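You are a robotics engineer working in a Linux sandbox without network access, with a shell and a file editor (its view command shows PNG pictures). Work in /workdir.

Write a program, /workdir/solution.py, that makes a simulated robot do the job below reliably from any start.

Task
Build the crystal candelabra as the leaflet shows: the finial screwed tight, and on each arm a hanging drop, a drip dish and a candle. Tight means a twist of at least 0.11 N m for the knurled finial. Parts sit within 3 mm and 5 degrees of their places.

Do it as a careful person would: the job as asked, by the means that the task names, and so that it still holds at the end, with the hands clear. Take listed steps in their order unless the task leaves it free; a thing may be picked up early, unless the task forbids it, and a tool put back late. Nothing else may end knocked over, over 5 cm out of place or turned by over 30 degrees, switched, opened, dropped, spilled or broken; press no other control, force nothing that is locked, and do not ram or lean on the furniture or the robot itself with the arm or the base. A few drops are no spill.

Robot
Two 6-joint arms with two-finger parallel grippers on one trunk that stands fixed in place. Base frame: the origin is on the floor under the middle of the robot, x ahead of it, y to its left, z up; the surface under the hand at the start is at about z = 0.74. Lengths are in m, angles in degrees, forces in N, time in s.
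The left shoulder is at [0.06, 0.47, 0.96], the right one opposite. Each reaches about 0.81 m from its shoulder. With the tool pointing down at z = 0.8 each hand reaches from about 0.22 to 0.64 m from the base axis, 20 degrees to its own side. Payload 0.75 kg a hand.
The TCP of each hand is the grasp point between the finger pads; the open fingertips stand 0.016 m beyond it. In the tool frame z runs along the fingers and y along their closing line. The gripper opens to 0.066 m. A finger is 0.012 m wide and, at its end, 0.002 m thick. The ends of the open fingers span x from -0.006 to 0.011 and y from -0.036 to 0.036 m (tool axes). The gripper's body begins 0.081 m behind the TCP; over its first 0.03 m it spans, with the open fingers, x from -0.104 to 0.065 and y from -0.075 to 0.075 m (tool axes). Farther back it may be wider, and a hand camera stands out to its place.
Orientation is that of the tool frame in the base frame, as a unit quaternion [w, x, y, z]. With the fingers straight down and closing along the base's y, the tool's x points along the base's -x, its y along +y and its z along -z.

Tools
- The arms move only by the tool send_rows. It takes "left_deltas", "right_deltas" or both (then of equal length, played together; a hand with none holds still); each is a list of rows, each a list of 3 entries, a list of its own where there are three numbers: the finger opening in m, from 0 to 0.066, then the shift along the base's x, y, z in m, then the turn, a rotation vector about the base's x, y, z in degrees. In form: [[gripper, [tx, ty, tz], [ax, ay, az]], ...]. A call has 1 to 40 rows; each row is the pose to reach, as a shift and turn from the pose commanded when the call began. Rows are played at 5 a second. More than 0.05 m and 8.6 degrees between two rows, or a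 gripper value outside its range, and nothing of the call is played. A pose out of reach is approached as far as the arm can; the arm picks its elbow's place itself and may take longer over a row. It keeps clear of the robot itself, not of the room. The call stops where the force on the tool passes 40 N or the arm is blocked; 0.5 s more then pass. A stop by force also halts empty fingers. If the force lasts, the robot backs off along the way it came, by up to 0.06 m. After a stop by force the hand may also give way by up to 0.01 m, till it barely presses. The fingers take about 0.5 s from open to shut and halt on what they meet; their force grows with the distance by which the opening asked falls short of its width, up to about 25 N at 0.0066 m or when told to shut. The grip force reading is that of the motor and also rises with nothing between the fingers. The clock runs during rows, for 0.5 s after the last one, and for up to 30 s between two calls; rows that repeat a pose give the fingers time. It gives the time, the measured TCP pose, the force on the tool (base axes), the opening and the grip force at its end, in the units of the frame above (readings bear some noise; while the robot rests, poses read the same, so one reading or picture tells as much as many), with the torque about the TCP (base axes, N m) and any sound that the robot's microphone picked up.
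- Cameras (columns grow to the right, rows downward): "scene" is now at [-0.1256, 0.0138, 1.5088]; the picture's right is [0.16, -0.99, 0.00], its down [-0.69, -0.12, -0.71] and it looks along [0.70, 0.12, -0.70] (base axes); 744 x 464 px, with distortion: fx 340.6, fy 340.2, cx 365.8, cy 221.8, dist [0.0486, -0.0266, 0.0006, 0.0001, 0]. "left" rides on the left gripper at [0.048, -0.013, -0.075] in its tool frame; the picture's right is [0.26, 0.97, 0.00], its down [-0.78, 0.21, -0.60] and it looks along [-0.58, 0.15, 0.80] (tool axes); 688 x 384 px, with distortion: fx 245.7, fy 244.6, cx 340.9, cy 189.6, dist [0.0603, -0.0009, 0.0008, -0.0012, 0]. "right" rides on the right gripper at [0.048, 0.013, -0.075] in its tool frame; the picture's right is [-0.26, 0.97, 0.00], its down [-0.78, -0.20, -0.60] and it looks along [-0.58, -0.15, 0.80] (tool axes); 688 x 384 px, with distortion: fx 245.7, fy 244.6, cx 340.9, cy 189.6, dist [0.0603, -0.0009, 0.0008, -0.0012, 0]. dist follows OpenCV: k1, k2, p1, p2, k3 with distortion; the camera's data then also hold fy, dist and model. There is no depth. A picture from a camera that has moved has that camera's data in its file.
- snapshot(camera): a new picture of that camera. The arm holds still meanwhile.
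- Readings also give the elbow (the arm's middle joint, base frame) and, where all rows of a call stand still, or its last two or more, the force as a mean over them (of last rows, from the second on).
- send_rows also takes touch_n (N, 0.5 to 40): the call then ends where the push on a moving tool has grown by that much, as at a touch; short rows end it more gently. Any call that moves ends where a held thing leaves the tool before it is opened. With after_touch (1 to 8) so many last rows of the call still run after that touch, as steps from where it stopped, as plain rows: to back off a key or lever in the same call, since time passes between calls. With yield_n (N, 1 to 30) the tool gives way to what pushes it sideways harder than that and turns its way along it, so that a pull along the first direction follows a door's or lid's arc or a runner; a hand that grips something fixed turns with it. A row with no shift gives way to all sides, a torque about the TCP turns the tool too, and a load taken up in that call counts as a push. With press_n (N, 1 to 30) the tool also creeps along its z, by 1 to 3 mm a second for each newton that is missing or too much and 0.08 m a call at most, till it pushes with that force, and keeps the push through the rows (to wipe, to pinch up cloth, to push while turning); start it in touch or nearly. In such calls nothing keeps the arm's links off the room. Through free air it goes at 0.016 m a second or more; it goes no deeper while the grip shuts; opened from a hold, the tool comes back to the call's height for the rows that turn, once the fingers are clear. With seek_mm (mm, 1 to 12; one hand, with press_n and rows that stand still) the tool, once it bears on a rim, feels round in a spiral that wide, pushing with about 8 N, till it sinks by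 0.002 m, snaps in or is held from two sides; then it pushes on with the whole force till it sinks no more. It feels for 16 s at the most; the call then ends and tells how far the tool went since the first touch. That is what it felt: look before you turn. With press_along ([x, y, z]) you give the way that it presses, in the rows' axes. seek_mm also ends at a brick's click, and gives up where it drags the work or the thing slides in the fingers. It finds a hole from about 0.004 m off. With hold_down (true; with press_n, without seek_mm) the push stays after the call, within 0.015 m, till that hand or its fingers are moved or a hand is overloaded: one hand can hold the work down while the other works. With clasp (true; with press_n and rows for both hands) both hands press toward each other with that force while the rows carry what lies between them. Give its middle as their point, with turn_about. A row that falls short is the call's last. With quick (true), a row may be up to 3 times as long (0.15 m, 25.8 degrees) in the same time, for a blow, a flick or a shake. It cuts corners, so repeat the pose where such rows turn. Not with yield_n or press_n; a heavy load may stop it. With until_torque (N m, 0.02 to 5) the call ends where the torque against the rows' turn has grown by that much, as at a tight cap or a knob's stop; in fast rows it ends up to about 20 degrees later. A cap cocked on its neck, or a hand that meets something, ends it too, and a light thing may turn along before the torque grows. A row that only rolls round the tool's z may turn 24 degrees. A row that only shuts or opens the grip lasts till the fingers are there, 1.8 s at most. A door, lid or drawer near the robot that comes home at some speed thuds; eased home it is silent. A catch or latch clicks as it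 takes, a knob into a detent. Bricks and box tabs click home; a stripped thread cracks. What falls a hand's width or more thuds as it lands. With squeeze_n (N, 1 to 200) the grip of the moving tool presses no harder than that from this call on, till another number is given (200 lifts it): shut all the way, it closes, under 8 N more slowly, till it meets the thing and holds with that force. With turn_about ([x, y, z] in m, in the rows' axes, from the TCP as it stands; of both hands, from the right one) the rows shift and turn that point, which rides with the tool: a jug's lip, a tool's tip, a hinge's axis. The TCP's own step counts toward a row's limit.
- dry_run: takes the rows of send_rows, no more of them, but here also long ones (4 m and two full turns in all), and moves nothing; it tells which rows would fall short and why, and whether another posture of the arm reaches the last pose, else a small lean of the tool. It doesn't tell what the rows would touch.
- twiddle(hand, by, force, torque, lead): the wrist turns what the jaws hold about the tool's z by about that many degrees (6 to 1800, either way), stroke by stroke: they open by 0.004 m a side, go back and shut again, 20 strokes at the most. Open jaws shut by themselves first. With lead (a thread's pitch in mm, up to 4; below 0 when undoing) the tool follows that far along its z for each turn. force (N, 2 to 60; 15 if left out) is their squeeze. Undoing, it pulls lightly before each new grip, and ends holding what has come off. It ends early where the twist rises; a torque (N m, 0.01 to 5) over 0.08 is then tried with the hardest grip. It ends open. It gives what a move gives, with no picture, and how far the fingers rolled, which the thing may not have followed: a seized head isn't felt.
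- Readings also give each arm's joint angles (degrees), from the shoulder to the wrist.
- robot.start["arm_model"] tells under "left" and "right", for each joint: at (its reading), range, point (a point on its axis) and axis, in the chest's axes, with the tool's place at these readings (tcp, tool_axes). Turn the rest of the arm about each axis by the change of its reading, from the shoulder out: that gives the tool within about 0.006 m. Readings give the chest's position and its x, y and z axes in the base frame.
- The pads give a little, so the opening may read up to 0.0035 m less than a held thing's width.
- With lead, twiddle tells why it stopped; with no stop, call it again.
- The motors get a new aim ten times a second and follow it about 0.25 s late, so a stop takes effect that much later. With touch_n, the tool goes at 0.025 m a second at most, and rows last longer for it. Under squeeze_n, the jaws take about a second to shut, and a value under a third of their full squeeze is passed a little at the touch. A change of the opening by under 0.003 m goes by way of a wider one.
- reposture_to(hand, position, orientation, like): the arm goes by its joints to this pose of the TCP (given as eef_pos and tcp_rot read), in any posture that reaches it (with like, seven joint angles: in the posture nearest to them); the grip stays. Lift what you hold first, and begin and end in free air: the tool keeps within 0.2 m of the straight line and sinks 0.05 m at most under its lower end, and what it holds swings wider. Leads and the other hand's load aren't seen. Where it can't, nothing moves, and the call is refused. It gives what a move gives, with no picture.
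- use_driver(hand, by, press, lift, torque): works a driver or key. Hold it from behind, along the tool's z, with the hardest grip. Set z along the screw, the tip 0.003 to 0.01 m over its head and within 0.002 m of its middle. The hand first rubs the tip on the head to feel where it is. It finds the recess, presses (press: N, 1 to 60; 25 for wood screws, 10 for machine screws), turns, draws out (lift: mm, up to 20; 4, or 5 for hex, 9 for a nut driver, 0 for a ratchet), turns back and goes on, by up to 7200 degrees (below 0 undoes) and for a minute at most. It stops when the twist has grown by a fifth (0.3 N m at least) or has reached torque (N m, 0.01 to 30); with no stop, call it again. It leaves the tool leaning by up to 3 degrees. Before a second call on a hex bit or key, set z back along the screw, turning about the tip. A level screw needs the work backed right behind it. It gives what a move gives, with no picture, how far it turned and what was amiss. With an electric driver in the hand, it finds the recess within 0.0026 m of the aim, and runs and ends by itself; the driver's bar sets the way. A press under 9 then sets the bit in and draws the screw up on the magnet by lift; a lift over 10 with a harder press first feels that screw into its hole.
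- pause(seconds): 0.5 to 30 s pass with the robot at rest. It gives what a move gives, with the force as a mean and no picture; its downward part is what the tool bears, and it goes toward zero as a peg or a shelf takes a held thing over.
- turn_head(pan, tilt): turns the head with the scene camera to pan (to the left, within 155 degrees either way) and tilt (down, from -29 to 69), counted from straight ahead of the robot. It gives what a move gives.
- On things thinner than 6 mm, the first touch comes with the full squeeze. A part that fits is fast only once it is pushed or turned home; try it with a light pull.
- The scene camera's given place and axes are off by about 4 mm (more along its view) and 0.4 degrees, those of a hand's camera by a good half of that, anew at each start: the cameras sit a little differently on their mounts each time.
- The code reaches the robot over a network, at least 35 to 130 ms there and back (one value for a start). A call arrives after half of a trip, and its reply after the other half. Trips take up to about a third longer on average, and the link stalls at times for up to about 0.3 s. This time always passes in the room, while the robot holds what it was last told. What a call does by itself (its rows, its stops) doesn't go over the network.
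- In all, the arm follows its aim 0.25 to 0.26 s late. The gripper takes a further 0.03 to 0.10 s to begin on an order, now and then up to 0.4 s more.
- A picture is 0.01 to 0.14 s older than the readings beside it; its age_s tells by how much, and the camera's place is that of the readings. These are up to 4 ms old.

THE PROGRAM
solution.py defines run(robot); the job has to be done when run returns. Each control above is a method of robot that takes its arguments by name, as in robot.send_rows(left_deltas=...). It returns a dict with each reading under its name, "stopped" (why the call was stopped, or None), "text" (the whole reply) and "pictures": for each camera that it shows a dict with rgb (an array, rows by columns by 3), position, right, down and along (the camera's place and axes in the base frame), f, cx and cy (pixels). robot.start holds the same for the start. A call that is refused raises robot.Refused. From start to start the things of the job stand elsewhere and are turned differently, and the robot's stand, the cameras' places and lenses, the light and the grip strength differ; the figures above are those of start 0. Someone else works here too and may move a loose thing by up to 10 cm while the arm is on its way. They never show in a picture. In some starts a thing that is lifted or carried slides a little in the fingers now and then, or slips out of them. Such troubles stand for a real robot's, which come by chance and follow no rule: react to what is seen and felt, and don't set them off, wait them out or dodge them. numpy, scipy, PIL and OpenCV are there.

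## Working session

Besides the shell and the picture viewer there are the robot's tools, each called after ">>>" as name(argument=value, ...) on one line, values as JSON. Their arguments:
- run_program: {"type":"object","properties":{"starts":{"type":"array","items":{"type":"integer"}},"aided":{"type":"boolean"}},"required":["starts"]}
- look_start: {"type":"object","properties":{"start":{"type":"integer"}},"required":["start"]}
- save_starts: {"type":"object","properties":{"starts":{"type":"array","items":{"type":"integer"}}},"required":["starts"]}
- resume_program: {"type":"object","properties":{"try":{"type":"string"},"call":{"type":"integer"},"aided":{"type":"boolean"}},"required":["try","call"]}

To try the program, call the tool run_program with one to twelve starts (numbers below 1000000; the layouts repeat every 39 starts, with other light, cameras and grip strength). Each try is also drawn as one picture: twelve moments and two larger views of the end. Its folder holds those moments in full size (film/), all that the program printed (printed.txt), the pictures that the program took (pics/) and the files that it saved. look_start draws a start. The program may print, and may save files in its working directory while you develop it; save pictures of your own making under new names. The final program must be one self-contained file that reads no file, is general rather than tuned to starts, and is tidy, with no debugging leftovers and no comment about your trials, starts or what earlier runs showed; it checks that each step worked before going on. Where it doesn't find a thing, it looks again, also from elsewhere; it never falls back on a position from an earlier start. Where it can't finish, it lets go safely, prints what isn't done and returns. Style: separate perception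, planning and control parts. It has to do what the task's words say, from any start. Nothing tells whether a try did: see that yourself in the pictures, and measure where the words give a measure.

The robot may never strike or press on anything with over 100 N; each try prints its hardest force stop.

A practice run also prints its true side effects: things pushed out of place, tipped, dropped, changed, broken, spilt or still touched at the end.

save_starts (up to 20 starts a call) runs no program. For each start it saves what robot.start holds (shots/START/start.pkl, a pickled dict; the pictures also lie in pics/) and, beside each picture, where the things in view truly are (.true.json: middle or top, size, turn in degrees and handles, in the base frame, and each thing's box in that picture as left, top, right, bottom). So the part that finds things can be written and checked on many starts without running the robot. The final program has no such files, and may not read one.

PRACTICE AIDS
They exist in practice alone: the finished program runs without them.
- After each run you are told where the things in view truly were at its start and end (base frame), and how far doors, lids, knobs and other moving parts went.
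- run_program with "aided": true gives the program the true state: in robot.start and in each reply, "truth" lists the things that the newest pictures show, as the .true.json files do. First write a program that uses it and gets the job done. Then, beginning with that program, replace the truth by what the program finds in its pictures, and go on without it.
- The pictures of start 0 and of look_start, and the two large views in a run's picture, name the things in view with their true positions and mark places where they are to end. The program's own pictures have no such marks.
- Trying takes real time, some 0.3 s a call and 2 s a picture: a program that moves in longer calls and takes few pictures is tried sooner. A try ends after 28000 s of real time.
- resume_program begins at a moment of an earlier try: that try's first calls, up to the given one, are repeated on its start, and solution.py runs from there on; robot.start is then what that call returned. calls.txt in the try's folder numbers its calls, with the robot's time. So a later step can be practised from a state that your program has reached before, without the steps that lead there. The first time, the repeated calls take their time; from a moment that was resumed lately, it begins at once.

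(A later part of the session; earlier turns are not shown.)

```bash
cd /workdir && cat src/00_*.py src/10_geometry.py; grep -rn "heading(\|wrapped(" --include=*.py . | grep -v "^./backup" | grep -v "^./runs" | head -30
```

```text
"""Builds the crystal candelabra with two arms, three cameras and 3-D models of the parts.

The file has four parts: shared geometry, perception, planning and control, and ends with the job itself.
Lengths are in metres and angles in degrees, except in the part drawings, which are in millimetres.
"""
import itertools
from collections import Counter
from contextlib import suppress
from dataclasses import dataclass, field, replace
from functools import cache, cached_property

import cv2
import numpy as np
from scipy import ndimage
from scipy.linalg import block_diag
from scipy.sparse.csgraph import dijkstra
from scipy.spatial.transform import Rotation

cv2.setNumThreads(1)


# ======================================================================================================================
# Geometry
# ======================================================================================================================

MM = 0.001
X, Y, Z = np.eye(3)


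def unit(v):
    v = np.asarray(v, float)
    return v / np.maximum(np.linalg.norm(v, axis=-1, keepdims=True), 1e-12)


def length(v):
    return float(np.linalg.norm(v))


def rotation(vector):
    """The matrix of a rotation vector in radians."""
    return cv2.Rodrigues(np.asarray(vector, float))[0]


def rotation_vector(matrix):
    return Rotation.from_matrix(matrix).as_rotvec()


def about(axis, degrees):
    return rotation(np.asarray(axis) * np.radians(degrees))


def pose(position=(0, 0, 0), turn=np.eye(3)):
    """A 4 x 4 frame, or an array of them."""
    frame = np.zeros(np.broadcast_shapes(np.shape(position)[:-1], np.shape(turn)[:-2]) + (4, 4))
    frame[..., :3, :3], frame[..., :3, 3], frame[..., 3, 3] = turn, position, 1
    return frame


def inverse(frame):
    back = np.swapaxes(frame[..., :3, :3], -1, -2)
    return pose(-(back @ frame[..., :3, 3:])[..., 0], back)


def apply(frame, points):
    """Points carried by a frame; an array of frames gives one set of points for each."""
    shift = frame[:3, 3] if frame.ndim == 2 else frame[..., None, :3, 3]
    return np.asarray(points) @ np.swapaxes(frame[..., :3, :3], -1, -2) + shift


def shifted(frame, shift):
    return pose(frame[..., :3, 3] + shift, frame[..., :3, :3])


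def nudged(frame, step):
    """The frame moved by step[:3] and turned about its own origin by step[3:] (radians), both in the parent's axes."""
    return pose(frame[:3, 3] + step[:3], rotation(step[3:]) @ frame[:3, :3])


def difference(frame, reference):
    """The step that nudges the reference onto the frame."""
    return np.r_[frame[:3, 3] - reference[:3, 3], rotation_vector(frame[:3, :3] @ reference[:3, :3].T)]


def turned_about(frame, turn, point):
    return pose(point + turn @ (frame[:3, 3] - point), turn @ frame[:3, :3])


def angle_between(a, b):
    return float(np.degrees(np.arccos(np.clip(unit(a) @ unit(b), -1, 1))))


def aligning(a, b):
    """The smallest rotation that takes direction a to direction b."""
    axis = np.cross(a, b)
    if length(axis) < 1e-9:
        axis = np.cross(a, X if abs(unit(a)[0]) < 0.9 else Y)
    return about(unit(axis), angle_between(a, b))


def heading(v):
    return float(np.degrees(np.arctan2(v[1], v[0])))


def wrapped(degrees, period=360):
    return (degrees + period / 2) % period - period / 2


def skew(v):
    return np.array([[0, -v[2], v[1]], [v[2], 0, -v[0]], [-v[1], v[0], 0]])


def sphere_gaps(centres, radii, others, other_radii):
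    """For each set of spheres, the least gap to one other set."""
    squares = (centres ** 2).sum(-1)[..., None] + (others ** 2).sum(-1) - 2 * centres @ others.T
    return (np.sqrt(np.maximum(squares, 0)) - radii[:, None] - other_radii).min((-1, -2))


def screened(eyes, points, balls):
    """For each eye and point, whether one of the balls (x, y, z, radius) lies between them."""
    rays, centres = points - eyes[..., None, :], balls[:, :3] - eyes[..., None, :]
    along = unit(rays) @ np.swapaxes(centres, -1, -2)
    aside = (centres ** 2).sum(-1)[..., None, :] - along ** 2
    return ((aside < balls[:, 3] ** 2) & (along > 0) & (along ** 2 < (rays ** 2).sum(-1)[..., None])).any(-1)


class Mesh:
    """Triangles with outward normals and their edges, from pieces of (vertices in mm, faces, material)."""

    def __init__(self, *pieces):
        starts = np.cumsum([0] + [len(piece[0]) for piece in pieces])
        self.vertices = np.vstack([piece[0] for piece in pieces]) * MM
        self.faces = np.vstack([piece[1] + start for piece, start in zip(pieces, starts)])
        self.material = np.concatenate([np.full(len(piece[1]), piece[2]) for piece in pieces])
        corners = self.vertices[self.faces]
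        self.normals = unit(np.cross(corners[:, 1] - corners[:, 0], corners[:, 2] - corners[:, 0]))
        self.offsets = (self.normals * corners[:, 0]).sum(1)
        sides = np.sort(self.faces[:, [0, 1, 1, 2, 2, 0]].reshape(-1, 2), axis=1)
        order = np.lexsort(sides.T)
        shared = np.flatnonzero((sides[order[1:]] == sides[order[:-1]]).all(1))
        self.edges = sides[order[shared]]
        self.beside = np.c_[order[shared], order[shared + 1]] // 3
        self.sharp = (self.normals[self.beside[:, 0]] * self.normals[self.beside[:, 1]]).sum(1) < 0.5
        self.middle = (self.vertices.min(0) + self.vertices.max(0)) / 2
        self.radius = np.linalg.norm(self.vertices - self.middle, axis=1).max()


def skin(rings, material):
    """A surface over closed rings of points; the rings run anticlockwise about the way from one to the next."""
    rings = np.asarray(rings, float)
    count, size = rings.shape[:2]
    index = np.arange(count * size).reshape(count, size)
    a, b = index[:-1], np.roll(index[:-1], -1, axis=1)
    c, d = np.roll(index[1:], -1, axis=1), index[1:]
    faces = np.r_[np.stack([a, b, c], -1).reshape(-1, 3), np.stack([a, c, d], -1).reshape(-1, 3)]
    return rings.reshape(-1, 3), faces, material


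def lathe(profile, material, at=(0, 0, 0), sides=24):
    """A body turned about z; the profile of (radius, z) goes up the outside."""
    turns = np.linspace(0, 2 * np.pi, sides, endpoint=False)
    grow = 2 / (1 + np.cos(np.pi / sides))
    rings = [np.c_[grow * max(r, 0.01) * np.cos(turns), grow * max(r, 0.01) * np.sin(turns), np.full(sides, z)]
             for r, z in profile]
    return skin(np.array(rings) + at, material)


def slab(profile, material, at=(0, 0, 0), turn=0):
    """Like a lathe with a rectangular section; the profile holds (half length, half width, z)."""
    rings = [[(a, b, z), (-a, b, z), (-a, -b, z), (a, -b, z)] for a, b, z in np.maximum(profile, [0.01, 0.01, -1e3])]
    return skin((np.array(rings) + at) @ about(Z, turn).T, material)


def box(xs, ys, zs, material):
    a, b = (xs[1] - xs[0]) / 2, (ys[1] - ys[0]) / 2
    return slab([(0, 0, zs[0]), (a, b, zs[0]), (a, b, zs[1]), (0, 0, zs[1])], material, (np.mean(xs), np.mean(ys), 0))


def tube(path, radius, material, sides=10):
    """A round tube along a path of (x, z) points."""
    middle = np.insert(np.asarray(path, float), 1, 0, axis=1)
    across = np.cross(Y, unit(np.gradient(middle, axis=0)))
    turns = np.linspace(0, 2 * np.pi, sides, endpoint=False)[:, None]
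    radius = radius * 2 / (1 + np.cos(np.pi / sides))
    return skin([p + radius * (np.cos(turns) * n + np.sin(turns) * Y) for p, n in zip(middle, across)], material)
./src/10_geometry.py:81:def heading(v):
./src/10_geometry.py:85:def wrapped(degrees, period=360):
./solution.py:100:def heading(v):
./solution.py:104:def wrapped(degrees, period=360):
./solution.py:1226:            frames.append(pose((*corners.mean(0), TABLE), about(Z, wrapped(heading(long), 180) - 90)))
./dev/dry.py:70:        R=about(Z,heading(yv)-90); p=np.mean([b.middle for b in c],0)-0.1*R[:,1]; w.add(CANDLE_BOARD,pose((p[0],p[1],TABLE),R),spread_of(1,1))
./dev/dry.py:72:        opts=[pose(b.frame[:3,3],about(Z,heading(b.frame[:3,0])))@inverse(pose(h[:3,3])) for b in up for h in HOLDERS[ARM]]
./dev/t5.py:29:    print(s,F[:2,3],'boards',A[:2,3],round(heading(A[:3,1])),C[:2,3])
./dev/fin.py:18:                if length(e)<0.012: last[K.name,j]=(np.rint(e*1e3).astype(int).tolist(),t['tilt'])+((round(wrapped(t['yaw']-heading(P[:3,0]))),) if K is ARM else ())
./dev/t3.py:44:        print(s,'%.1fs'%(time.time()-t0),compare(w,s),'| yaw err %.1f'%wrapped(heading(w.all(STAND)[0].frame[:3,0])-[t for t in all_truth(s) if 'stand' in t['name']][0]['yaw']+30,120))
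./dev/dead.py:14:    print('stand',job.stand.frame[:2,3].round(3).tolist(),'arms',[round(heading(b.frame[:3,0])) for b in W.all(ARM)],file=sys.stdout)
```

```bash
cd /workdir && cat src/20_models.py
```

```text
# ======================================================================================================================
# Models of the parts
# ======================================================================================================================

TABLE = 0.74
BOARD_TOP, BOARD_HALF = TABLE + 0.014, np.array([0.12, 0.16])
FOOT = 0.08  # the radius of the stand's marble foot
LEAFLET_HALF, LEAFLET_HEIGHT, LEAFLET_LEAN = 0.212, 0.303, 30
BRASS, PINK, BLUE, OAK, CREAM, MARBLE, GLASS, SHADE = range(8)
PAD = np.array([0.0035, 0, 0.008])  # where a gripped spot lies in the tool frame
WIDE_OPEN = 0.066
SPARE = 0.018  # by how much the fingers open beyond the width of a part


@dataclass
class Grasp:
    frame: np.ndarray  # the tool in the part's frame
    width: float
    cost: float = 0.0
    axis: np.ndarray = None  # the way in which the gripped stretch runs, in the part's frame
    handicap: float = 0.0  # a further cost for putting the part in, where it may twist in the fingers
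    spare: float = SPARE

    @property
    def opening(self):
        return min(self.width + self.spare, WIDE_OPEN)


def grasps_at(spot, width, leans, cost=0.0, axis=Z, turns=(0,), pad=PAD, handicap=0.0):
    """Grasps across a stretch of a part; a lean of 0 comes down its axis and a turn of 0 closes along y."""
    found = []
    for lean, turn, roll in itertools.product(leans, turns, (0, 180)):
        tool = aligning(Z, axis) @ about(Z, turn) @ about(Y, 180 - lean) @ about(Z, roll)
        found.append(Grasp(pose(np.array(spot) * MM - tool @ pad, tool), width * MM, cost, unit(axis), handicap))
    return found


@dataclass(eq=False)
class Kind:
    name: str
    mesh: Mesh
    round: bool = True
    count: int = 1
    lying: float = 90  # the tilt of a round part that has fallen over
    weight: float = 0.4  # in N
    leeway: float = 0.003  # by how much the gripped width may differ from the grasp's
    holds: list = field(default_factory=list)

    @property
    def material(self):
        return self.mesh.material[0]

    @cached_property
    def grasps(self):
        """The holds in which only the pads touch the part."""
        def gap(grasp, opening, back):
            spheres = hand_spheres(opening)
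            return (self.distance(apply(grasp.frame, spheres[:, :3] - back * Z)) - spheres[:, 3]).min()
        return [grasp for grasp in self.holds if gap(grasp, grasp.width, 0) > -0.0025
                and min(gap(grasp, grasp.opening, back) for back in (0, 0.012, 0.025, 0.04)) > 0.002]

    @cached_property
    def costs(self):
        return np.array([grasp.cost for grasp in self.grasps])

    @property
    def spins(self):
        """The turns that leave the part looking the same."""
        return pose(turn=turns_about(2, np.arange(0, 360 if self.round else 1, 15)))

    @cached_property
    def holding_hands(self):
        """The middles of the gripper's spheres in each grasp."""
        return np.array([apply(grasp.frame, working_hand(grasp.width)[:, :3]) for grasp in self.grasps])

    @cache
    def partners(self, index):
        """Which grasps leave room for the other hand to take the part over with this one."""
        grasp = self.grasps[index]
        spheres = working_hand(grasp.width)
        return np.any([sphere_gaps(self.holding_hands, spheres[:, 3], centres, spheres[:, 3]) > HAND_GAP + 0.001
                       for centres in apply(self.spins[::2] @ grasp.frame, spheres[:, :3])], axis=0)

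    @cached_property
    def core(self):
        """Points just inside the part, where it has its main colour."""
        points, materials, normals = self.surface
        points = (points - 0.0015 * normals)[materials == self.material]
        points = points[np.unique(np.floor(points / 0.008), axis=0, return_index=True)[1]]
        return points[::1 + len(points) // 90]

    @cached_property
    def attitudes(self):
        """Ways in which the part may lie about, first flat and then leaning: some turns, and by how much they may vary."""
        if not self.round:
            return [(Rotation.random(2500, random_state=0).as_matrix(), [0.15] * 3)]
        headings = turns_about(2, np.arange(0, 360, 20))
        tilted = lambda tilts: (headings[:, None, None] @ turns_about(0, np.array(tilts))[:, None] @ headings[::3]).reshape(-1, 3, 3)
        flat = (tilted([0, 15, 30, 180]), [0.15] * 3) if self.lying == 180 else (tilted([0, self.lying, 180]), [0, 0, 0.25])
        return [flat, (tilted([30, 50, 70, 110, 130, 150]), [0.15] * 3)]

    @cached_property
    def steady_turns(self):
        """Ways to set the part down, and what speaks against each."""
        headings = turns_about(2, np.arange(0, 360, 20))
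        if not self.round:
            sides = (headings[:, None] @ turns_about(0, np.array([-90, 90]))).reshape(-1, 3, 3)
            return sides, np.zeros(len(sides))
        upright = headings if self.mesh.vertices[self.mesh.vertices[:, 2] < MM, 0].max() > 0.01 else headings[:0]
        fallen = (headings[:, None] @ about(X, self.lying) @ headings[::2]).reshape(-1, 3, 3)
        return np.r_[upright, fallen], np.r_[np.zeros(len(upright)), np.full(len(fallen), 4)]

    @cached_property
    def surface(self):
        """Points strewn densely over the surface, with the material and the normal at each."""
        corners = self.mesh.vertices[self.mesh.faces]
        area = np.linalg.norm(np.cross(corners[:, 1] - corners[:, 0], corners[:, 2] - corners[:, 0]), axis=1) / 2
        random = np.random.default_rng(0)
        faces = random.choice(len(area), int(2.5 * area.sum() / self.cell ** 2), p=area / area.sum())
        points = np.einsum("nk,nki->ni", random.dirichlet(np.ones(3), len(faces)), corners[faces])
        return points, self.mesh.material[faces], self.mesh.normals[faces]

    @property
    def cell(self):
        return 0.0015 if self.mesh.radius < 0.1 else 0.003

    @cached_property
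    def shell(self):
        """A few surface points that stand for the part where it moves."""
        points = self.surface[0]
        return points[np.unique(np.floor(points / 0.011), axis=0, return_index=True)[1]]

    @cached_property
    def distances(self):
        points = self.surface[0]
        corner = points.min(0) - 0.012
        cells = tuple(np.rint((points - corner) / self.cell).astype(int).T)
        nearest = np.full(np.rint((points.max(0) + 0.012 - corner) / self.cell).astype(int) + 1, -1, np.int32)
        nearest[cells] = np.arange(len(points))
        hits = nearest[tuple(ndimage.distance_transform_edt(nearest < 0, return_distances=False, return_indices=True))]
        centres = np.moveaxis(np.indices(nearest.shape, np.float32), 0, -1) * self.cell + corner.astype(np.float32)
        gap = np.linalg.norm(centres - points.astype(np.float32)[hits], axis=-1)
        return corner, np.where(ndimage.binary_fill_holes(nearest >= 0) & (nearest < 0), -gap, gap)

    def distance(self, points):
        """The distance from the part to points in its frame; an underestimate far away."""
        corner, grid = self.distances
        place = (points - corner) / self.cell
        inside = np.clip(place, 0, np.array(grid.shape) - 1)
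        near = grid[tuple(np.moveaxis(np.rint(inside).astype(int), -1, 0))]
        beyond = np.linalg.norm(place - inside, axis=-1) * self.cell
        return np.where(beyond > 0, np.hypot(near, beyond), near)


def fork():
    outline = [(81, -10), (138.2, -10), (138.2, -2.7), (121.7, -2.7), (121.7, 2.7), (138.2, 2.7), (138.2, 10), (81, 10)]
    vertices, faces, _ = skin([[(x, y, z) for x, y in outline] for z in (17.4, 20.3)], BRASS)
    lid = np.array([(0, 1, 2), (0, 2, 3), (0, 3, 4), (0, 4, 7), (4, 5, 6), (4, 6, 7)])
    return vertices, np.r_[faces, lid[:, ::-1], lid + 8], BRASS


def board(*blocks):
    return Mesh(box((-120, 120), (-160, 160), (0, 14), BLUE),
                *[box((x - half, x + half), (y - half, y + half), (13, top), OAK) for x, y, half, top in blocks])


LEANS = range(0, 181, 15)
SIDEWAYS = range(30, 151, 15)
ALL_ROUND = range(0, 360, 30)

STAND = Kind("stand", Mesh(
    lathe([(0, 0), (80, 0), (80, 22.7), (74.9, 26.2), (0, 26.2)], MARBLE, sides=48),
    lathe([(33.4, 25), (33.4, 29.9), (10.9, 47.3), (8.9, 54.9), (15.6, 67), (9, 79.8), (12.2, 85.7), (33.7, 90.8),
           (39.8, 97.1), (39.8, 119), (0, 119)], BRASS, sides=36),
    lathe([(3.7, 118), (3.7, 235), (0, 235)], BRASS, sides=12),
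    *[slab([(7.1, 4, 118.5), (7.1, 4, 119.05), (0, 0, 119.05)], SHADE, (26, 0, 0), turn) for turn in (0, 120, 240)]),
    round=False, leeway=0.0055,
    holds=grasps_at((0, 0, 55), 27, range(60, 81, 5), turns=range(0, 360, 15), pad=PAD - 0.004 * Z)
    + grasps_at((0, 0, 67), 31, range(55, 81, 5), turns=range(0, 360, 15), pad=PAD - 0.004 * Z))
COLUMN = Kind("column", Mesh(
    lathe([(4.6, 0), (12.8, 0), (13.8, 5.1), (9, 14.8), (9.2, 31.5), (16.5, 57.6), (16.5, 71.1), (9.4, 92), (11.9, 105),
           (4.6, 105), (4.6, 0)], PINK)), weight=1.4,
    holds=grasps_at((0, 0, 64), 33, LEANS) + grasps_at((0, 0, 23), 18, range(60, 121, 15), 1.0))
SCREWING = grasps_at((0, 0, 9.5), 27.5, [0], pad=0.007 * Z)[0]  # along the axis, so that the wrist's roll turns the finial
FINIAL = Kind("finial", Mesh(
    lathe([(0, 0), (12, 0), (14, 2.2), (14, 15.8), (7.8, 19.7), (0, 19.7)], BRASS),
    lathe([(7.8, 19.7), (11.5, 25.5), (14, 32.2), (10.5, 39.5), (0, 50)], GLASS, sides=12)), weight=1.4,
    holds=[SCREWING] + grasps_at((0, 0, 9.5), 27.5, LEANS[1:], 0.4) + grasps_at((0, 0, 32), 27, SIDEWAYS, 3.0))
ARM = Kind("arm", Mesh(
    box((-7.1, 7.1), (-3.3, 3.3), (-19, 0), BRASS),
    box((-6.7, 6.7), (-5.8, 5.8), (0, 19), BRASS),
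    tube([(0, 18), (0.3, 34.2), (5.5, 42.1), (18.6, 44.1), (29.7, 41), (35.5, 33.2), (40.7, -1.9), (45.5, -8.8),
          (53.3, -12.5), (68, -12.4), (76.1, -7.5), (80, 0.1), (80.2, 24.6)], 4.8, BRASS),
    lathe([(0, 23.6), (6, 23.6), (19, 32.8), (19, 35.5), (14.5, 35.5), (13.5, 61.4), (11.2, 61.4), (11.2, 39.3),
           (0, 39.3)], BRASS, (80.2, 0, 0)),
    fork()), round=False, count=3, weight=1.6,
    holds=grasps_at((80.2, 0, 48), 28, range(0, 106, 15), 0.3, turns=(90, 270))
    + grasps_at((80.2, 0, 48), 28, range(0, 106, 15), 0.3, turns=(60, 120, 240, 300), handicap=1.6)
    + grasps_at((80.2, 0, 48), 28, range(0, 106, 15), 0.5, turns=(0, 30, 150, 180, 210, 330), handicap=5)
    + grasps_at((37, 0, 24), 9.6, range(0, 136, 15), 1.0, axis=(-0.15, 0, 1), turns=ALL_ROUND, handicap=5)
    + grasps_at((14, 0, 44), 9.6, range(0, 91, 15), 1.0, turns=(0, 180), handicap=6)
    + grasps_at((0, 0, 12), 11.6, range(0, 136, 15), 0.6, turns=(0, 90, 180, 270), handicap=1))
DROP = Kind("drop", Mesh(
    lathe([(0, 65.1), (2.1, 65.1), (7.4, 66.9), (7.4, 78), (5.6, 80), (0, 80)], BRASS, sides=16),
    lathe([(1.4, 51), (1.4, 66)], BRASS, sides=10),
    lathe([(0, 0), (9, 14), (8, 42.5), (1.5, 51.5), (0, 51.5)], GLASS, sides=12)), count=3,
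    holds=grasps_at((0, 0, 73), 14.8, range(0, 136, 15), pad=PAD + 0.002 * Z)
    + grasps_at((0, 0, 24), 17.5, range(60, 181, 15), 1.0))
DISH = Kind("dish", Mesh(
    lathe([(14.8, 0), (19, 0), (26.8, 5.1), (27.5, 14), (25.5, 14), (24.4, 7.8), (14.8, 2.8), (14.8, 0)], PINK, sides=32)),
    count=3, lying=180, holds=grasps_at((0, 0, 10), 54.5, LEANS))
CANDLE = Kind("candle", Mesh(lathe([(0, 0), (10.8, 0), (9.2, 112.9), (3, 121.9), (0, 121.9)], CREAM)), count=3,
              holds=grasps_at((0, 0, 95), 19, range(0, 121, 15), 0.3) + grasps_at((0, 0, 60), 20, SIDEWAYS)
              + grasps_at((0, 0, 25), 21, range(60, 181, 15), 0.5))
ARM_BOARD = Kind("arm board", board(*[(-30, y, 13.9, 48.7) for y in (-100, 0, 100)], (-90, 60, 3.3, 38)), round=False)
CANDLE_BOARD = Kind("candle board", board(*[(x, -110, 15.9, 48.7) for x in (-80, 0, 80)],
                                          *[(x, 100, 17.2, 34.7) for x in (-80, 0, 80)]), round=False)

PARTS = (COLUMN, FINIAL, ARM, DROP, DISH, CANDLE)
HOLDERS = {ARM: [pose((-0.03, y, 0.0487), about(Y, 3)) for y in (-0.1, 0, 0.1)],
           DROP: [pose((x, -0.11, 0.014)) for x in (-0.08, 0, 0.08)],
           CANDLE: [pose((x, 0.1, 0.014)) for x in (-0.08, 0, 0.08)]}

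# Where the parts belong: column, finial and arms in the stand's frame, the others in their arm's.
SOCKETS = [pose(turn=about(Z, turn)) @ pose((0.026, 0, 0.1174)) for turn in (0, 120, 240)]
SEATS = {COLUMN: pose((0, 0, 0.119)), FINIAL: pose((0, 0, 0.2316)), DROP: pose((0.1242, 0, -0.045)),
         DISH: pose((0.0802, 0, 0.0355)), CANDLE: pose((0.0802, 0, 0.0388))}
DROOP = pose(turn=about(Y, 2.2))  # how an arm comes to rest in its socket
# Offsets from the seat: where the part first meets its counterpart, and where its straight way in ends.
WAYS_IN = {kind: np.array(way) * MM for kind, way in {
    COLUMN: [(0, 0, 116), (0, 0, 0)], FINIAL: [(0, 0, 3.4), (0, 0, 0)], ARM: [(0, 0, 19.8), (0, 0, 0)],
    DROP: [(15.4, 0, 6.3), (0, 0, 6.3)], DISH: [(0, 0, 25.9), (0, 0, 0)], CANDLE: [(0, 0, 22.6), (0, 0, 0)]}.items()}
WAITING = 0.012  # how far before its counterpart a part is held for a last look
THREAD, PITCH = 0.0076, 0.00125  # how far the finial goes down its thread from there, in all and per turn
TIPS = {kind: np.zeros(3) for kind in PARTS} | {ARM: -0.019 * Z, DROP: 0.058 * Z}  # what meets the counterpart first


def finished(stand):
    """The kinds and frames of all parts of the finished candelabra, with its stand at this frame."""
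    arms = stand @ np.array(SOCKETS)
    return ([(STAND, stand), (COLUMN, stand @ SEATS[COLUMN]), (FINIAL, stand @ SEATS[FINIAL])] + [(ARM, arm) for arm in arms]
            + [(kind, arm @ SEATS[kind]) for kind in (DROP, DISH, CANDLE) for arm in arms])


def way_in(kind):
    first, last = WAYS_IN[kind]
    return unit(last - first)


def short_of(kind, distance):
    """The offset from the seat at which a part is that far from meeting its counterpart."""
    return WAYS_IN[kind][0] - distance * way_in(kind)


# ======================================================================================================================
# Model of the robot
# ======================================================================================================================

SIDES = ("left", "right")
JOINT_LOW = np.array([-120, -100, 17, -170, 22, -170])
JOINT_HIGH = np.array([120, 66, 160, 170, 115, 170])
UPPER_ARM, FOREARM, HAND = np.array([0.06, 0, 0.3]), 0.3, 0.2
STRETCHED = 17  # the elbow reads about 11 degrees when the arm is straight
FINGER_TIP = 0.0143
PLATFORM_EDGE, PLATFORM_TOP = 0.18, 0.845  # the plate that carries the arms
STIFFNESS = np.array([155, 320, 230, 80, 50, 15])  # of the joints, in N m per radian
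PAD_STIFFNESS = 11  # of a gripped part against twisting, in N m per radian
HAND_GAP = 0.005  # the least room between two hands that hold the same part


def shoulder(side):
    return np.array([0.06, 0.47 if side == "left" else -0.47, 0.96])


def handedness(side):
    return -1 if side == "left" else 1


def turns_about(axis, degrees):
    """Rotation matrices about axis 0, 1 or 2 for an array of angles."""
    c, s = np.cos(np.radians(degrees)), np.sin(np.radians(degrees))
    i, j = (axis + 1) % 3, (axis + 2) % 3
    matrix = np.zeros(np.shape(degrees) + (3, 3))
    matrix[..., axis, axis] = 1
    matrix[..., i, i], matrix[..., i, j], matrix[..., j, i], matrix[..., j, j] = c, -s, s, c
    return matrix


def linkage(side, joints):
    """The tool frames and the elbows for an array of six joint angles each."""
    q = np.moveaxis(np.asarray(joints, float), -1, 0)
    sign = handedness(side)
    upper = turns_about(2, sign * q[0]) @ turns_about(1, q[1])
    lower = upper @ turns_about(1, q[2] - 90)
    tool = lower @ turns_about(0, sign * q[3]) @ turns_about(1, q[4]) @ turns_about(0, sign * q[5]) @ turns_about(1, 90)
    elbow = shoulder(side) + upper @ UPPER_ARM
    return pose(elbow + FOREARM * lower[..., 0] + HAND * tool[..., 2], tool), elbow


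def forward(side, joints):
    return linkage(side, joints)[0]


def joints_for(side, tools):
    """The joint angles for an array of tool frames, and by how many degrees they keep within their limits."""
    wrist = tools[..., :3, 3] - HAND * tools[..., :3, 2] - shoulder(side)
    upper, crook = length(UPPER_ARM), np.degrees(np.arctan2(UPPER_ARM[0], UPPER_ARM[2]))
    reach = np.linalg.norm(wrist, axis=-1)
    arc = lambda cosine: np.degrees(np.arccos(np.clip(cosine, -1, 1)))
    swing = np.degrees(np.arctan2(wrist[..., 1], wrist[..., 0]))
    lift = arc(wrist[..., 2] / reach) - arc((upper ** 2 + reach ** 2 - FOREARM ** 2) / (2 * upper * reach)) - crook
    bend = 180 + crook - arc((upper ** 2 + FOREARM ** 2 - reach ** 2) / (2 * upper * FOREARM))
    rest = np.swapaxes(turns_about(2, swing) @ turns_about(1, lift + bend - 90), -1, -2) @ tools[..., :3, :3]
    twist = np.degrees(np.arctan2(rest[..., 1, 2], -rest[..., 2, 2]))
    roll = np.degrees(np.arctan2(rest[..., 0, 1], -rest[..., 0, 0]))
    sign = handedness(side)
    joints = np.stack([sign * swing, lift, bend, sign * twist, arc(rest[..., 0, 2]), sign * roll], -1)
    return joints, joint_room(joints)


def joint_room(joints):
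    return np.minimum(joints - JOINT_LOW, JOINT_HIGH - joints).min(-1)


def levers(side, joints, point):
    """How a point of the tool moves for a radian of each joint: 6 x 3."""
    points = apply(forward(side, joints + np.r_[np.zeros((1, 6)), 0.01 * np.eye(6)]), point[None])[:, 0]
    return (points[1:] - points[0]) / np.radians(0.01)


def strain(side, joints, point, force):
    """By how many degrees the joints must be led on for a point of the tool to push with this force."""
    return np.degrees(levers(side, joints, point) @ force / STIFFNESS)


def lead(side, joints, directions, weight):
    """By how many degrees the joints must be led on against the weight of hand and load, and against their friction
    as they move in these directions."""
    arm = levers(side, joints, -HAND / 2 * Z)[:, 2]
    sag = [0, 0.2, -0.1, 0, 0, 0] + arm * [0, 3.26, 0.94, 4.9, 2.28, 0]
    friction = [0.14, 0.25, 0.37, 0.13, 0.19, 0.15] + np.abs(arm) * [0, 1.8, 0, 1.14, 0, 0]
    return sag + directions * friction + strain(side, joints, PAD, weight * Z)


def finger_section(z):
    """The least and greatest x and y of a finger at the tool's z; y counts outward from the jaw's opening."""
    back = np.minimum((FINGER_TIP - z) / 0.07, 1)
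    return tuple(MM * (tip + back * (root - tip)) for tip, root in ((-1, -25), (9, 23), (0, 6.5), (2, 31)))


def finger_spheres():
    spheres = []
    for z in np.array([13.5, 9, 3, -4, -12, -21, -32, -45, -60]) * MM:
        x0, x1, y0, y1 = finger_section(z)
        radius = (y1 - y0) / 2
        spheres += [(x, y0 + radius, z, radius + 0.02 * (FINGER_TIP - z)) for x in np.linspace(x0 + radius, x1 - radius, 3)]
    return np.array(spheres)


FINGER = finger_spheres()
HOUSING = MM * np.array([(x, y, -94, 25) for x in (-11, 11) for y in (-56, -28, 0, 28, 56)]
                        + [(48, -10, -86, 20), (48, 10, -86, 20), (-48, 0, -122, 25), (-87, 0, -117, 37),
                           (0, 0, -135, 36), (0, 0, -168, 36), (0, 0, -200, 38)])


def hand_spheres(opening):
    """Spheres (x, y, z, radius) that cover the gripper, in the tool frame; the fingers' come first."""
    finger = FINGER + [0, opening / 2, 0, 0]
    return np.r_[finger, finger * [1, -1, 1, 1], HOUSING]


def working_hand(width):
    """The gripper's spheres with the fingers both shut on a width and opened round it."""
    return np.r_[hand_spheres(min(width + SPARE, WIDE_OPEN))[:-len(HOUSING)], hand_spheres(width)]
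```

```bash
cd /workdir && cat src/80_job.py; cat dev/build.py
```

```text
# ======================================================================================================================
# The job
# ======================================================================================================================


class Job:
    """The leaflet's steps in their order. Each move is chosen anew from what is then known, so a setback undoes little."""
    SETBACKS, MOVES = 16, 70  # allowed between two parts that get done
    MENDINGS, SLIDES = 3, 8  # allowed for one seat, and for the stand

    def __init__(self, robot):
        self.skills = Skills(robot)
        self.world, self.planner = self.skills.world, self.skills.planner
        self.known_seats, self.slides = {}, 0
        self.passes = self.relays = 0  # hand-overs since the part was taken up, and times that it was set down again
        self.site_ready = self.tight = self.checked = False

    @property
    def stand(self):
        return self.world.all(STAND)[0]

    def seats(self, kind):
        bases = [self.stand] if kind in (COLUMN, FINIAL, ARM) else [seat.part for seat in self.seats(ARM) if seat.part]
        places = SOCKETS if kind is ARM else [SEATS[kind]]
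        return [seat for base in bases
                for seat in self.known_seats.setdefault((kind, base), [Seat(kind, base, place) for place in places])]

    def undone(self):
        """How many parts of each kind are not known to sit right."""
        counts = {kind: kind.count - sum(seat.done for seat in self.seats(kind)) if self.world.all(STAND) else kind.count
                  for kind in PARTS}
        counts[FINIAL] |= not self.tight
        return {kind: count for kind, count in counts.items() if count}

    def holder(self):
        return next((hand for hand in self.skills.hands.values() if hand.load is not None), None)

    def build(self):
        least, moves, setbacks = np.inf, 0, 0
        while self.undone() or not self.checked:
            if sum(self.undone().values()) < least:
                least, moves, setbacks, self.relays = sum(self.undone().values()), 0, 0, 0
            if moves == self.MOVES or setbacks == self.SETBACKS:
                raise Setback("the next step failed too often")
            moves += 1
            try:
                self.take_stock()
                self.move()
            except (Setback, ValueError, IndexError) as setback:  # the latter two come from fits and plans that turn out empty
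                print(f"Trying again, as {setback}.")
                setbacks += 1
                for hand in self.skills.hands.values():
                    hand.troubles += 1

    def take_stock(self):
        """Notices parts that have left a hand or a seat and things that were moved, and looks for lost ones."""
        for hand in self.skills.hands.values():
            if hand.load is not None and hand.limb.opening < hand.width - 0.002:
                self.skills.check_load(hand)
        if self.stand.misses:
            before = self.stand.frame
            self.skills.find_stand_again(self.stand)
            if length((self.stand.frame - before)[:3, 3]) > 0.006:
                self.planner.site, self.site_ready = None, False
        for body in self.planner.loose(*PARTS):
            if body.misses > 1:
                self.skills.forget(body)
        if self.skills.lost_at and self.holder() is None:
            self.skills.hunt([])
        if self.planner.site is None:
            self.planner.site = self.planner.stand_goal(self.stand, self.undone())

    def move(self):
        if not self.site_ready:
            self.prepare_site()
        elif self.undone():
            self.work_on(next(iter(self.undone())))
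        else:
            self.check_all()

    def prepare_site(self):
        """One move toward having the stand where the hands reach all round it, with no parts lying under its arms."""
        planner, stand = self.planner, self.stand
        if self.slides == self.SLIDES or length((planner.site - stand.frame)[:2, 3]) < 0.009:
            planner.site = stand.frame
        obstacles = planner.in_the_way(stand, planner.site) or planner.overshadowed()
        if planner.site is stand.frame and not obstacles:
            self.site_ready = True
        elif self.holder() is not None:
            self.skills.set_down(self.holder())
        elif obstacles := obstacles or planner.hindrances(lambda skip: planner.stand_leg(stand, planner.site, skip)[0], [stand]):
            self.fetch(obstacles[:1], [])
        else:
            self.slides += 1
            self.skills.slide_stand(stand, *planner.stand_leg(stand, planner.site)[1:])

    def work_on(self, kind):
        """One move toward getting a kind of part mounted."""
        hand, free = self.holder(), [seat for seat in self.seats(kind) if seat.part is None]
        doubtful = [seat for seat in self.seats(kind) if seat.part is not None and not seat.done]
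        if hand is not None and hand.load.kind is kind and free and hand.load.misses <= 3:
            self.deliver(hand, free)
        elif hand is not None:
            self.skills.set_down(hand)
        elif doubtful:
            self.settle(doubtful[0])
        elif not free:
            self.skills.screw(self.seats(FINIAL)[0])
            self.tight = True
        elif self.planner.loose(kind):
            self.fetch(self.planner.loose(kind), free)
        else:
            self.skills.hunt([])
            if not self.planner.loose(kind):
                raise Setback(f"no loose {kind.name} was in sight")

    def fetch(self, bodies, seats):
        """Takes up one of these parts. Before that, makes sure how they lie, and clears other parts or the stand away."""
        hindrances = all(body.sure for body in bodies) and self.planner.hindering(bodies)
        if hindrances:
            bodies, seats = hindrances[-1:], []
        if not all(body.sure for body in bodies):
            return self.skills.examine(next(body for body in bodies if not body.sure))
        site = self.planner.freeing_site(self.stand, bodies, self.undone()) if self.slides < self.SLIDES else None
        if site is not None:
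            self.planner.site, self.site_ready = site, False
        else:
            self.passes = 0
            self.skills.take(bodies, seats)

    def deliver(self, hand, seats):
        """Puts the held part in, or changes the grasp on it by a hand-over or by way of the table, whichever is cheapest.
        If none of these leads anywhere, the stand has to come nearer."""
        planner, limb, body = self.planner, hand.limb, hand.load
        choices = planner.deliveries(limb, body, hand.grasp, seats)
        direct = choices[0].cost + 1.5 * hand.troubles if choices else np.inf
        passing, plan = HANDOVER_COST - 1 + 1.5 * self.passes, None
        if direct > passing + 2:
            worth = planner.worth(body.kind, seats, planner.solids(limb), 1)[planner.other(limb)]
            plan = planner.handover(limb, body, worth) if direct > passing + 1 + worth.min() or not choices else None
        passing += plan[0].cost if plan else np.inf
        places = planner.resting_places(limb, body, seats) if min(direct, passing) > RELAY_COST + 3 * self.relays else []
        relaying = places[0].cost + 2 + 3 * self.relays if places else np.inf
        if 2 * RELAY_COST < min(direct, passing, relaying) and self.relays + self.passes > 1 and self.slides < self.SLIDES:
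            planner.site = planner.stand_goal(self.stand, self.undone(), may_stay=False)
            self.site_ready = planner.site is self.stand.frame
        if not self.site_ready:
            self.relays = 0
        elif relaying < min(direct, passing):
            self.relays += 1
            self.skills.set_down(hand, places)
        elif passing < direct:
            self.passes += 1
            self.skills.pass_on(hand, *plan)
        else:
            self.skills.put(hand, choices)

    def settle(self, seat):
        """Looks again at a part that was not seen to sit right, and works it in again if need be."""
        if self.skills.confirm(seat) or seat.kind is FINIAL and not self.tight:
            seat.done = True
        elif seat.mendings == self.MENDINGS:
            print(f"A {seat.kind.name} goes in no farther; it may not sit quite right.")
            seat.done = True
        elif seat.kind is FINIAL:
            seat.mendings, seat.done, self.tight = seat.mendings + 1, True, False
        else:
            above = self.seats(PARTS[PARTS.index(seat.kind) + 1]) if seat.kind in (COLUMN, ARM, DISH) else []
            self.skills.mend(seat, not any(other.part for other in above))

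    def check_all(self):
        """A last look round the candelabra; whatever does not show where it belongs gets a closer one."""
        seats, pictures = [seat for kind in PARTS for seat in self.seats(kind)], []
        for arm in [seat.part for seat in self.seats(ARM)]:
            point = apply(arm.frame, (SEATS[DISH] + SEATS[DROP])[:3, 3] / 2)
            pictures += self.skills.inspect(point, 0.2, 2, [], *[seat.part for seat in seats if arm in (seat.base, seat.part)])
        for seat in seats:
            seat.done = evident(seat.part, pictures, 2) and (seat.filled or seat.mendings == self.MENDINGS)
        self.checked = True

    def wind_up(self):
        """Sets down what is still held, and takes both hands clear."""
        for _ in range(4):
            with suppress(Setback):
                if self.holder() is not None:
                    self.skills.set_down(self.holder())
        with suppress(Setback):
            self.skills.park(*self.skills.hands.values())


def run(robot):
    job = Job(robot)
    try:
        job.skills.hunt([job.skills.wake()])
        job.build()
        print("The candelabra is built.")
    except Exception as setback:
        print(f"Stopped, as {setback}. Not done:", ", ".join(f"{count} x {kind.name}" for kind, count in job.undone().items()))
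    job.wind_up()
import sys,glob
src="".join(open(f).read() for f in sorted(glob.glob('/workdir/src/[0-9]*.py')))
for f in sys.argv[1:]: src+=open('/workdir/dev/'+f+'.py').read()
compile(src,'solution.py','exec'); open('/workdir/solution.py','w').write(src); print(len(src.splitlines()),'lines')
```

```bash
cd /workdir && cat src/70_skills.py | sed -n 1,300p
```

```text
# ======================================================================================================================
# Skills: looking, taking, passing on and putting
# ======================================================================================================================

LOOSE = spread_of([3, 3, 1], [2, 2, 4])  # how far a loose thing may have shifted unnoticed
SLIP = spread_of([2.5, 0.3, 2.5], [0.7, 6, 3])  # a held thing in the fingers
ROCKING, AT_REST = spread_of(0.3, [2.5, 1.2, 1.2]), spread_of([0.4, 0.4, 0.2], [0.9, 0.4, 0.5])  # an arm in its socket
SEATED = {kind: spread_of([0.7, 0.7, 1.5], 1.3) for kind in PARTS} | {ARM: AT_REST, DROP: spread_of([2.5, 0.7, 0.4], 1)}
HEAD_POSES = (7, 45), (0, 55), (22, 42), (-12, 42)
HEADROOM = 0.13  # the height of parts that have not been found yet
RELIEF = 6.5  # N of the stand's weight that a hand takes while it slides it
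NECK = 0.0205  # the opening below which the stand's stem is about to slip out of the fingers
TORQUE = 0.17  # N m, for a finial that needs 0.11
HOVER = 0.004  # the gap from which a part starts to feel for its opening
STRIDES = {COLUMN: 0.12, ARM: 0.007, DROP: 0.012, DISH: 0.03, CANDLE: 0.011}  # how far a part goes in between two looks
FEELS = {COLUMN: 2, FINIAL: 2, ARM: 2, DROP: 0.8, DISH: 1.6, CANDLE: 2}  # N, to find the opening
PUSHES = {COLUMN: 3, ARM: 3, DROP: 0.7, DISH: 2, CANDLE: 4.5}  # N, to seat the part


def parked(side):
    outward = -handedness(side)
    return joints_for(side, pose((0.26, 0.48 * outward, 1.1), about(Z, 10 * outward) @ about(Y, 170)))[0]


def spiral(way, radii):
    """Offsets that circle round a direction at these radii, nine to a turn."""
    return np.asarray(radii)[:, None] * turns_about(2, 40 * np.arange(len(radii)))[:, :, 0] @ aligning(Z, way).T


class Skills:
    """Each skill looks, plans and moves, checks its result, and raises a Setback if that is not as it should be."""

    def __init__(self, robot):
        self.rig = Rig(robot)
        self.world, self.hands, self.room = self.rig.world, self.rig.hands, Room()
        self.planner = Planner(self.world, self.room)
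        self.lost_at = []

    def other(self, hand):
        return self.hands[self.planner.other(hand.limb).side]

    # Moving

    def go(self, hand, joints, opening=None):
        """Goes to a posture if there is a free way, and tells so; the empty fingers may change their opening meanwhile."""
        path = self.planner.route(hand.limb, joints, max(hand.limb.opening, opening or 0))
        if path is not None:
            hand.opening = hand.opening if opening is None else opening
            hand.follow(path)
        return path is not None

    def park(self, *hands):
        for hand in 2 * hands:
            if np.abs(hand.limb.joints - parked(hand.side)).max() > 4:
                self.go(hand, parked(hand.side))

    def go_first(self, moves):
        """Makes the first of the moves, each (hand, tool frame, opening), that has a free way; returns its index."""
        for index, (hand, tool, opening) in enumerate(moves):
            if self.other(hand).load is None:
                self.park(self.other(hand))
            if self.go(hand, hand.limb.joints_for(tool)[0], opening):
                return index
        raise Setback("no arm finds a free way there")

    def go_and_see(self, hand, viewpoints):
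        return any(self.go(hand, joints, WIDE_OPEN) for joints in viewpoints[:16:4])

    def approach(self, options):
        """Goes to the standoff of the first of the options, each (choice, body), that has a free way, and returns it."""
        options = options[:8]
        try:
            return options[self.go_first([(self.hands[choice.limb.side], choice.standoff, choice.grasp.opening)
                                          for choice, _ in options])]
        except Setback:
            self.planner.failures += [(body.kind, choice.tool) for choice, body in options[::3]]
            raise

    def back_off(self, hand, shift):
        """A short straight retreat, as far as the arm gets."""
        for share in (1, 0.5):
            with suppress(Setback):
                return hand.slide(shifted(hand.limb.frame, share * shift), 0.014)
        hand.rest()

    # Looking

    def look(self, hand, *loose, witness=None, pushed=None):
        """Pictures from the hand's camera and the witness's; held things, the named ones and a pushed arm may have shifted."""
        slacks = {body: LOOSE for body in loose}
        if pushed is not None and pushed.kind is ARM:
            slacks[pushed] = self.world.play(pushed, pushed.frame, ROCKING)
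        slacks.update({body: self.world.play(body, body.parent.frame @ pose(PAD), SLIP) for body in self.world.bodies
                       if isinstance(body.parent, Limb)})
        return self.world.observe([self.rig.picture(each.side) for each in (hand, witness) if each is not None], slacks)

    def glance(self):
        return self.world.observe([self.rig.picture("scene")])[0]

    def overview(self):
        self.park(*self.hands.values())
        return self.glance()

    def inspect(self, point, distance, count, sights, *loose):
        """Pictures of a point from directions that are not among the earlier sights."""
        pictures = []
        for hand in sorted(self.hands.values(), key=lambda hand: length(shoulder(hand.side) - point)):
            while len(pictures) < count and hand.load is None:
                self.park(self.other(hand))
                if not self.go_and_see(hand, self.planner.lookouts(hand.limb, point, distance, sights)):
                    break
                pictures += self.look(hand, *loose)
                sights.append(unit(point - self.world.cameras[hand.side].frame[:3, 3]))
        return pictures

    def examine(self, body):
        """Close pictures from several sides settle which way round a loose part lies."""
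        pictures, sights = [], []
        for count in (3, 2):
            pictures += self.inspect(body.middle, 0.18, count, sights, body)
            merit = Search(self.world, pictures, [body]).reconsider_loose(body) if pictures else 1
            if not merit:
                self.lose(body, "is not where it seemed to be")
            if merit > 0.55:
                break
        body.sure = True

    def wake(self):
        """Lifts the arms out of the head camera's view, and finds the boards and the stand."""
        for side, hand in self.hands.items():
            self.world.observe_fingers(Picture(side, self.rig.robot.start["pictures"][side], self.world.postures()))
        for side, hand in self.hands.items():
            hand.follow([np.clip(hand.limb.joints - [0, 25, 0, 0, 0, 0], JOINT_LOW, JOINT_HIGH)])
            hand.jump(parked(side))
            self.room.cover(hand.limb.spheres(hand.limb.joints, WIDE_OPEN)[0])
        for pan, tilt in HEAD_POSES:
            self.rig.call("turn_head", pan=pan, tilt=tilt)
            self.world.cameras.pop("scene", None)
            picture = self.rig.picture("scene")
            view = self.world.view(picture)
            boards = find_boards(view)
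            if boards:
                break
        else:
            raise Setback("the two boards are not to be seen")
        self.room.leaflet = find_leaflet(view)
        for kind, frame in boards:
            self.world.add(kind, frame, spread_of([8, 8, 0.3], [0.1, 0.1, 2]))
        stand = self.world.add(STAND, find_stand(view), spread_of([8, 8, 0.3], [0.1, 0.1, 5]))
        stand.local = stand.local @ pose(turn=about(Z, socket_turn([view], stand)[0]))
        self.world.observe([picture])
        self.cover()
        return picture

    def cover(self):
        for body in self.world.bodies:
            self.room.cover(apply(body.frame, body.kind.mesh.vertices * ((2.5, 2.5, 1) if body.kind is STAND else 1)))

    def survey(self):
        """Pictures that cover the boards and the table beside them."""
        pictures = []
        for board, outward in zip(self.world.all(ARM_BOARD) + self.world.all(CANDLE_BOARD), (Y, -Y)):
            middle, sights = board.frame[:3, 3] + 0.03 * Z, []
            for offset in (0.1 * outward - 0.05 * X, 0.1 * outward + 0.07 * X, 0.05 * X - 0.04 * outward, -0.07 * X):
                pictures += self.inspect(middle + offset, 0.31, 1, sights)
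        return pictures

    def hunt(self, pictures):
        """Looks for missing parts: where they were lost, then all over, then wherever their colour shows."""
        missing = lambda: any(self.world.missing(kind) for kind in PARTS)
        self.room.floor, visited = TABLE + HEADROOM, []
        try:
            pictures = pictures or [self.overview()]
            for point in self.lost_at:
                pictures += self.inspect(np.r_[point[:2], TABLE + 0.03], 0.28, 3, [])
            if self.lost_at:
                Search(self.world, pictures).run(0.62)
            if missing():
                pictures += self.survey()
            for enough in (0.62, 0.6, 0.58, 0.56, 0.53, 0.5):
                search = Search(self.world, pictures[:1] + pictures[1:][-14:])
                search.run(enough)
                if not missing():
                    break
                spots = [spot for spot in search.unexplained() if sum(length(spot - old) < 0.05 for old in visited) < 2]
                if spots:
                    visited.append(min(spots, key=lambda spot: sum(length(spot - old) < 0.05 for old in visited)))
                    pictures += self.inspect(np.r_[visited[-1][:2], TABLE + 0.03], 0.24, 3, [])
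        finally:
            self.room.floor, self.lost_at = TABLE, []
            self.cover()

    def lose(self, body, why):
        self.forget(body)
        raise Setback(f"the {body.kind.name} {why}")

    def forget(self, body):
        """A part is gone from its place; the stand is kept, as it is never far."""
        if body.kind is not STAND:
            self.lost_at.append(body.middle)
            self.world.remove(body)

    # Taking

    def close_in(self, hand, body, choice):
        """From the standoff, brings the fingers round the body as it is seen from there, and shuts them."""
        relative = inverse(body.frame) @ choice.tool
        try:
            for back, tolerance in ((0.022, 0.003), (0, 0.0012)):
                if disputed(body, self.look(hand, body)) and isinstance(body.parent, Limb):
                    self.check_load(self.other(hand), hand)
                if body.misses and body.parent is None:
                    self.lose(body, "is no longer where it was")
                tool = body.frame @ relative
                if length((tool - choice.tool)[:3, 3]) > 0.012 or angle_between(tool[:3, 2], choice.tool[:3, 2]) > 14:
                    raise Setback(f"the {body.kind.name} does not lie as expected")
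                hand.slide(backed(tool, back, choice.way), 0.012)
                hand.settle(backed(tool, back, choice.way), tolerance)
            hand.grip(0)
            if not -2 < (hand.limb.opening - choice.grasp.width) / body.kind.leeway < 1:
                raise Setback(f"the fingers missed the {body.kind.name}")
        except Setback:
            if body in self.world.bodies:
                self.planner.failures.append((body.kind, choice.tool))
                body.sure = False
            self.let_go(hand, choice.grasp.opening, choice.way)
            raise
        hand.grasp, hand.width, hand.troubles = choice.grasp, hand.limb.opening, 0

    def let_go(self, hand, opening, way=Z):
        hand.rest()
        hand.grip(opening)
        self.back_off(hand, -0.05 * hand.limb.frame[:3, :3] @ way)

    def seize(self, options):
        """Grips a thing by the first of these ways that is open; returns the hand and the choice."""
        choice, body = self.approach(options)
        hand = self.hands[choice.limb.side]
        self.close_in(hand, body, choice)
        if body.kind is not STAND:
            self.world.grip(hand.limb, body, choice.grasp)
        return hand, choice

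    def take(self, bodies, seats):
        """Picks up one of the loose parts, in a way that suits one of the seats."""
        hand, _ = self.seize(self.planner.best_picks(bodies, seats))
        hand.slide(shifted(hand.limb.frame, LIFT * Z))
        self.check_load(hand)

    def check_load(self, hand, witness=None, pushed=None):
        """Makes sure that the hand still holds its part, and sees how it lies in the fingers, where it may have swung."""
        body = hand.load
        if hand.limb.opening < 0.004:
            self.lose(body, "has left the fingers")
        pictures = self.look(hand, witness=witness, pushed=pushed)
        if body.misses or not body.sure or disputed(body, pictures):
            pad, closing, body.sure = apply(hand.limb.frame, PAD), hand.limb.frame[:3, 1], True
            swings = [turned_about(frame, about(closing, angle), pad) for angle in range(-90, 91, 10)
                      for frame in (body.frame, hand.limb.frame @ inverse(hand.grasp.frame))]
            Search(self.world, pictures, [body]).reconsider(body, distinct(body.kind, np.array(swings), 0.002, 40), 0.1)

    def pass_on(self, giver, choice, tool):
        """Holds the part out at this tool frame, and lets the other hand take it."""
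        taker, body = self.other(giver), giver.load
        relative = inverse(tool @ body.local) @ choice.tool
        self.go_first([(giver, tool, None)])
        self.check_load(giver)
        choice.tool = body.frame @ relative
        self.seize([(choice, body)])
        self.let_go(giver, min(giver.width + SPARE, WIDE_OPEN))
        self.check_load(taker, giver)
        self.park(giver)

    # Putting

    def set_down(self, hand, choices=None):
        """Puts the held part on the first of the resting places that has a free way."""
        body, choices = hand.load, choices or self.planner.resting_places(hand.limb, hand.load)
        place = choices[self.go_first([(hand, shifted(choice.tool, LIFT * Z), None) for choice in choices])].tool @ body.local
        hand.slide(shifted(place, 0.008 * Z) @ inverse(body.local))
        self.check_load(hand)
        hand.slide(shifted(place, -0.001 * Z) @ inverse(body.local), 0.003)
        self.world.attach(body, None)
        self.world.loosen(body, LOOSE)
        body.sure = False
        self.let_go(hand, min(hand.width + SPARE, WIDE_OPEN))
        self.look(hand, body)
        self.cover()

    def put(self, hand, choices):
        """Brings the held part onto the first of the seats that has a free way, and lets go of it."""
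        placings = [Placing(hand.load, choice.seat, choice.tool) for choice in choices]
        index = self.go_first([(hand, placing.tool(short_of(hand.load.kind, WAITING)), None) for placing in placings])
        self.work_in(hand, placings[index], True)

    def mend(self, seat, removable):
        """Grips a part that is not home on its seat, and works it in again."""
        seat.mendings += 1
```

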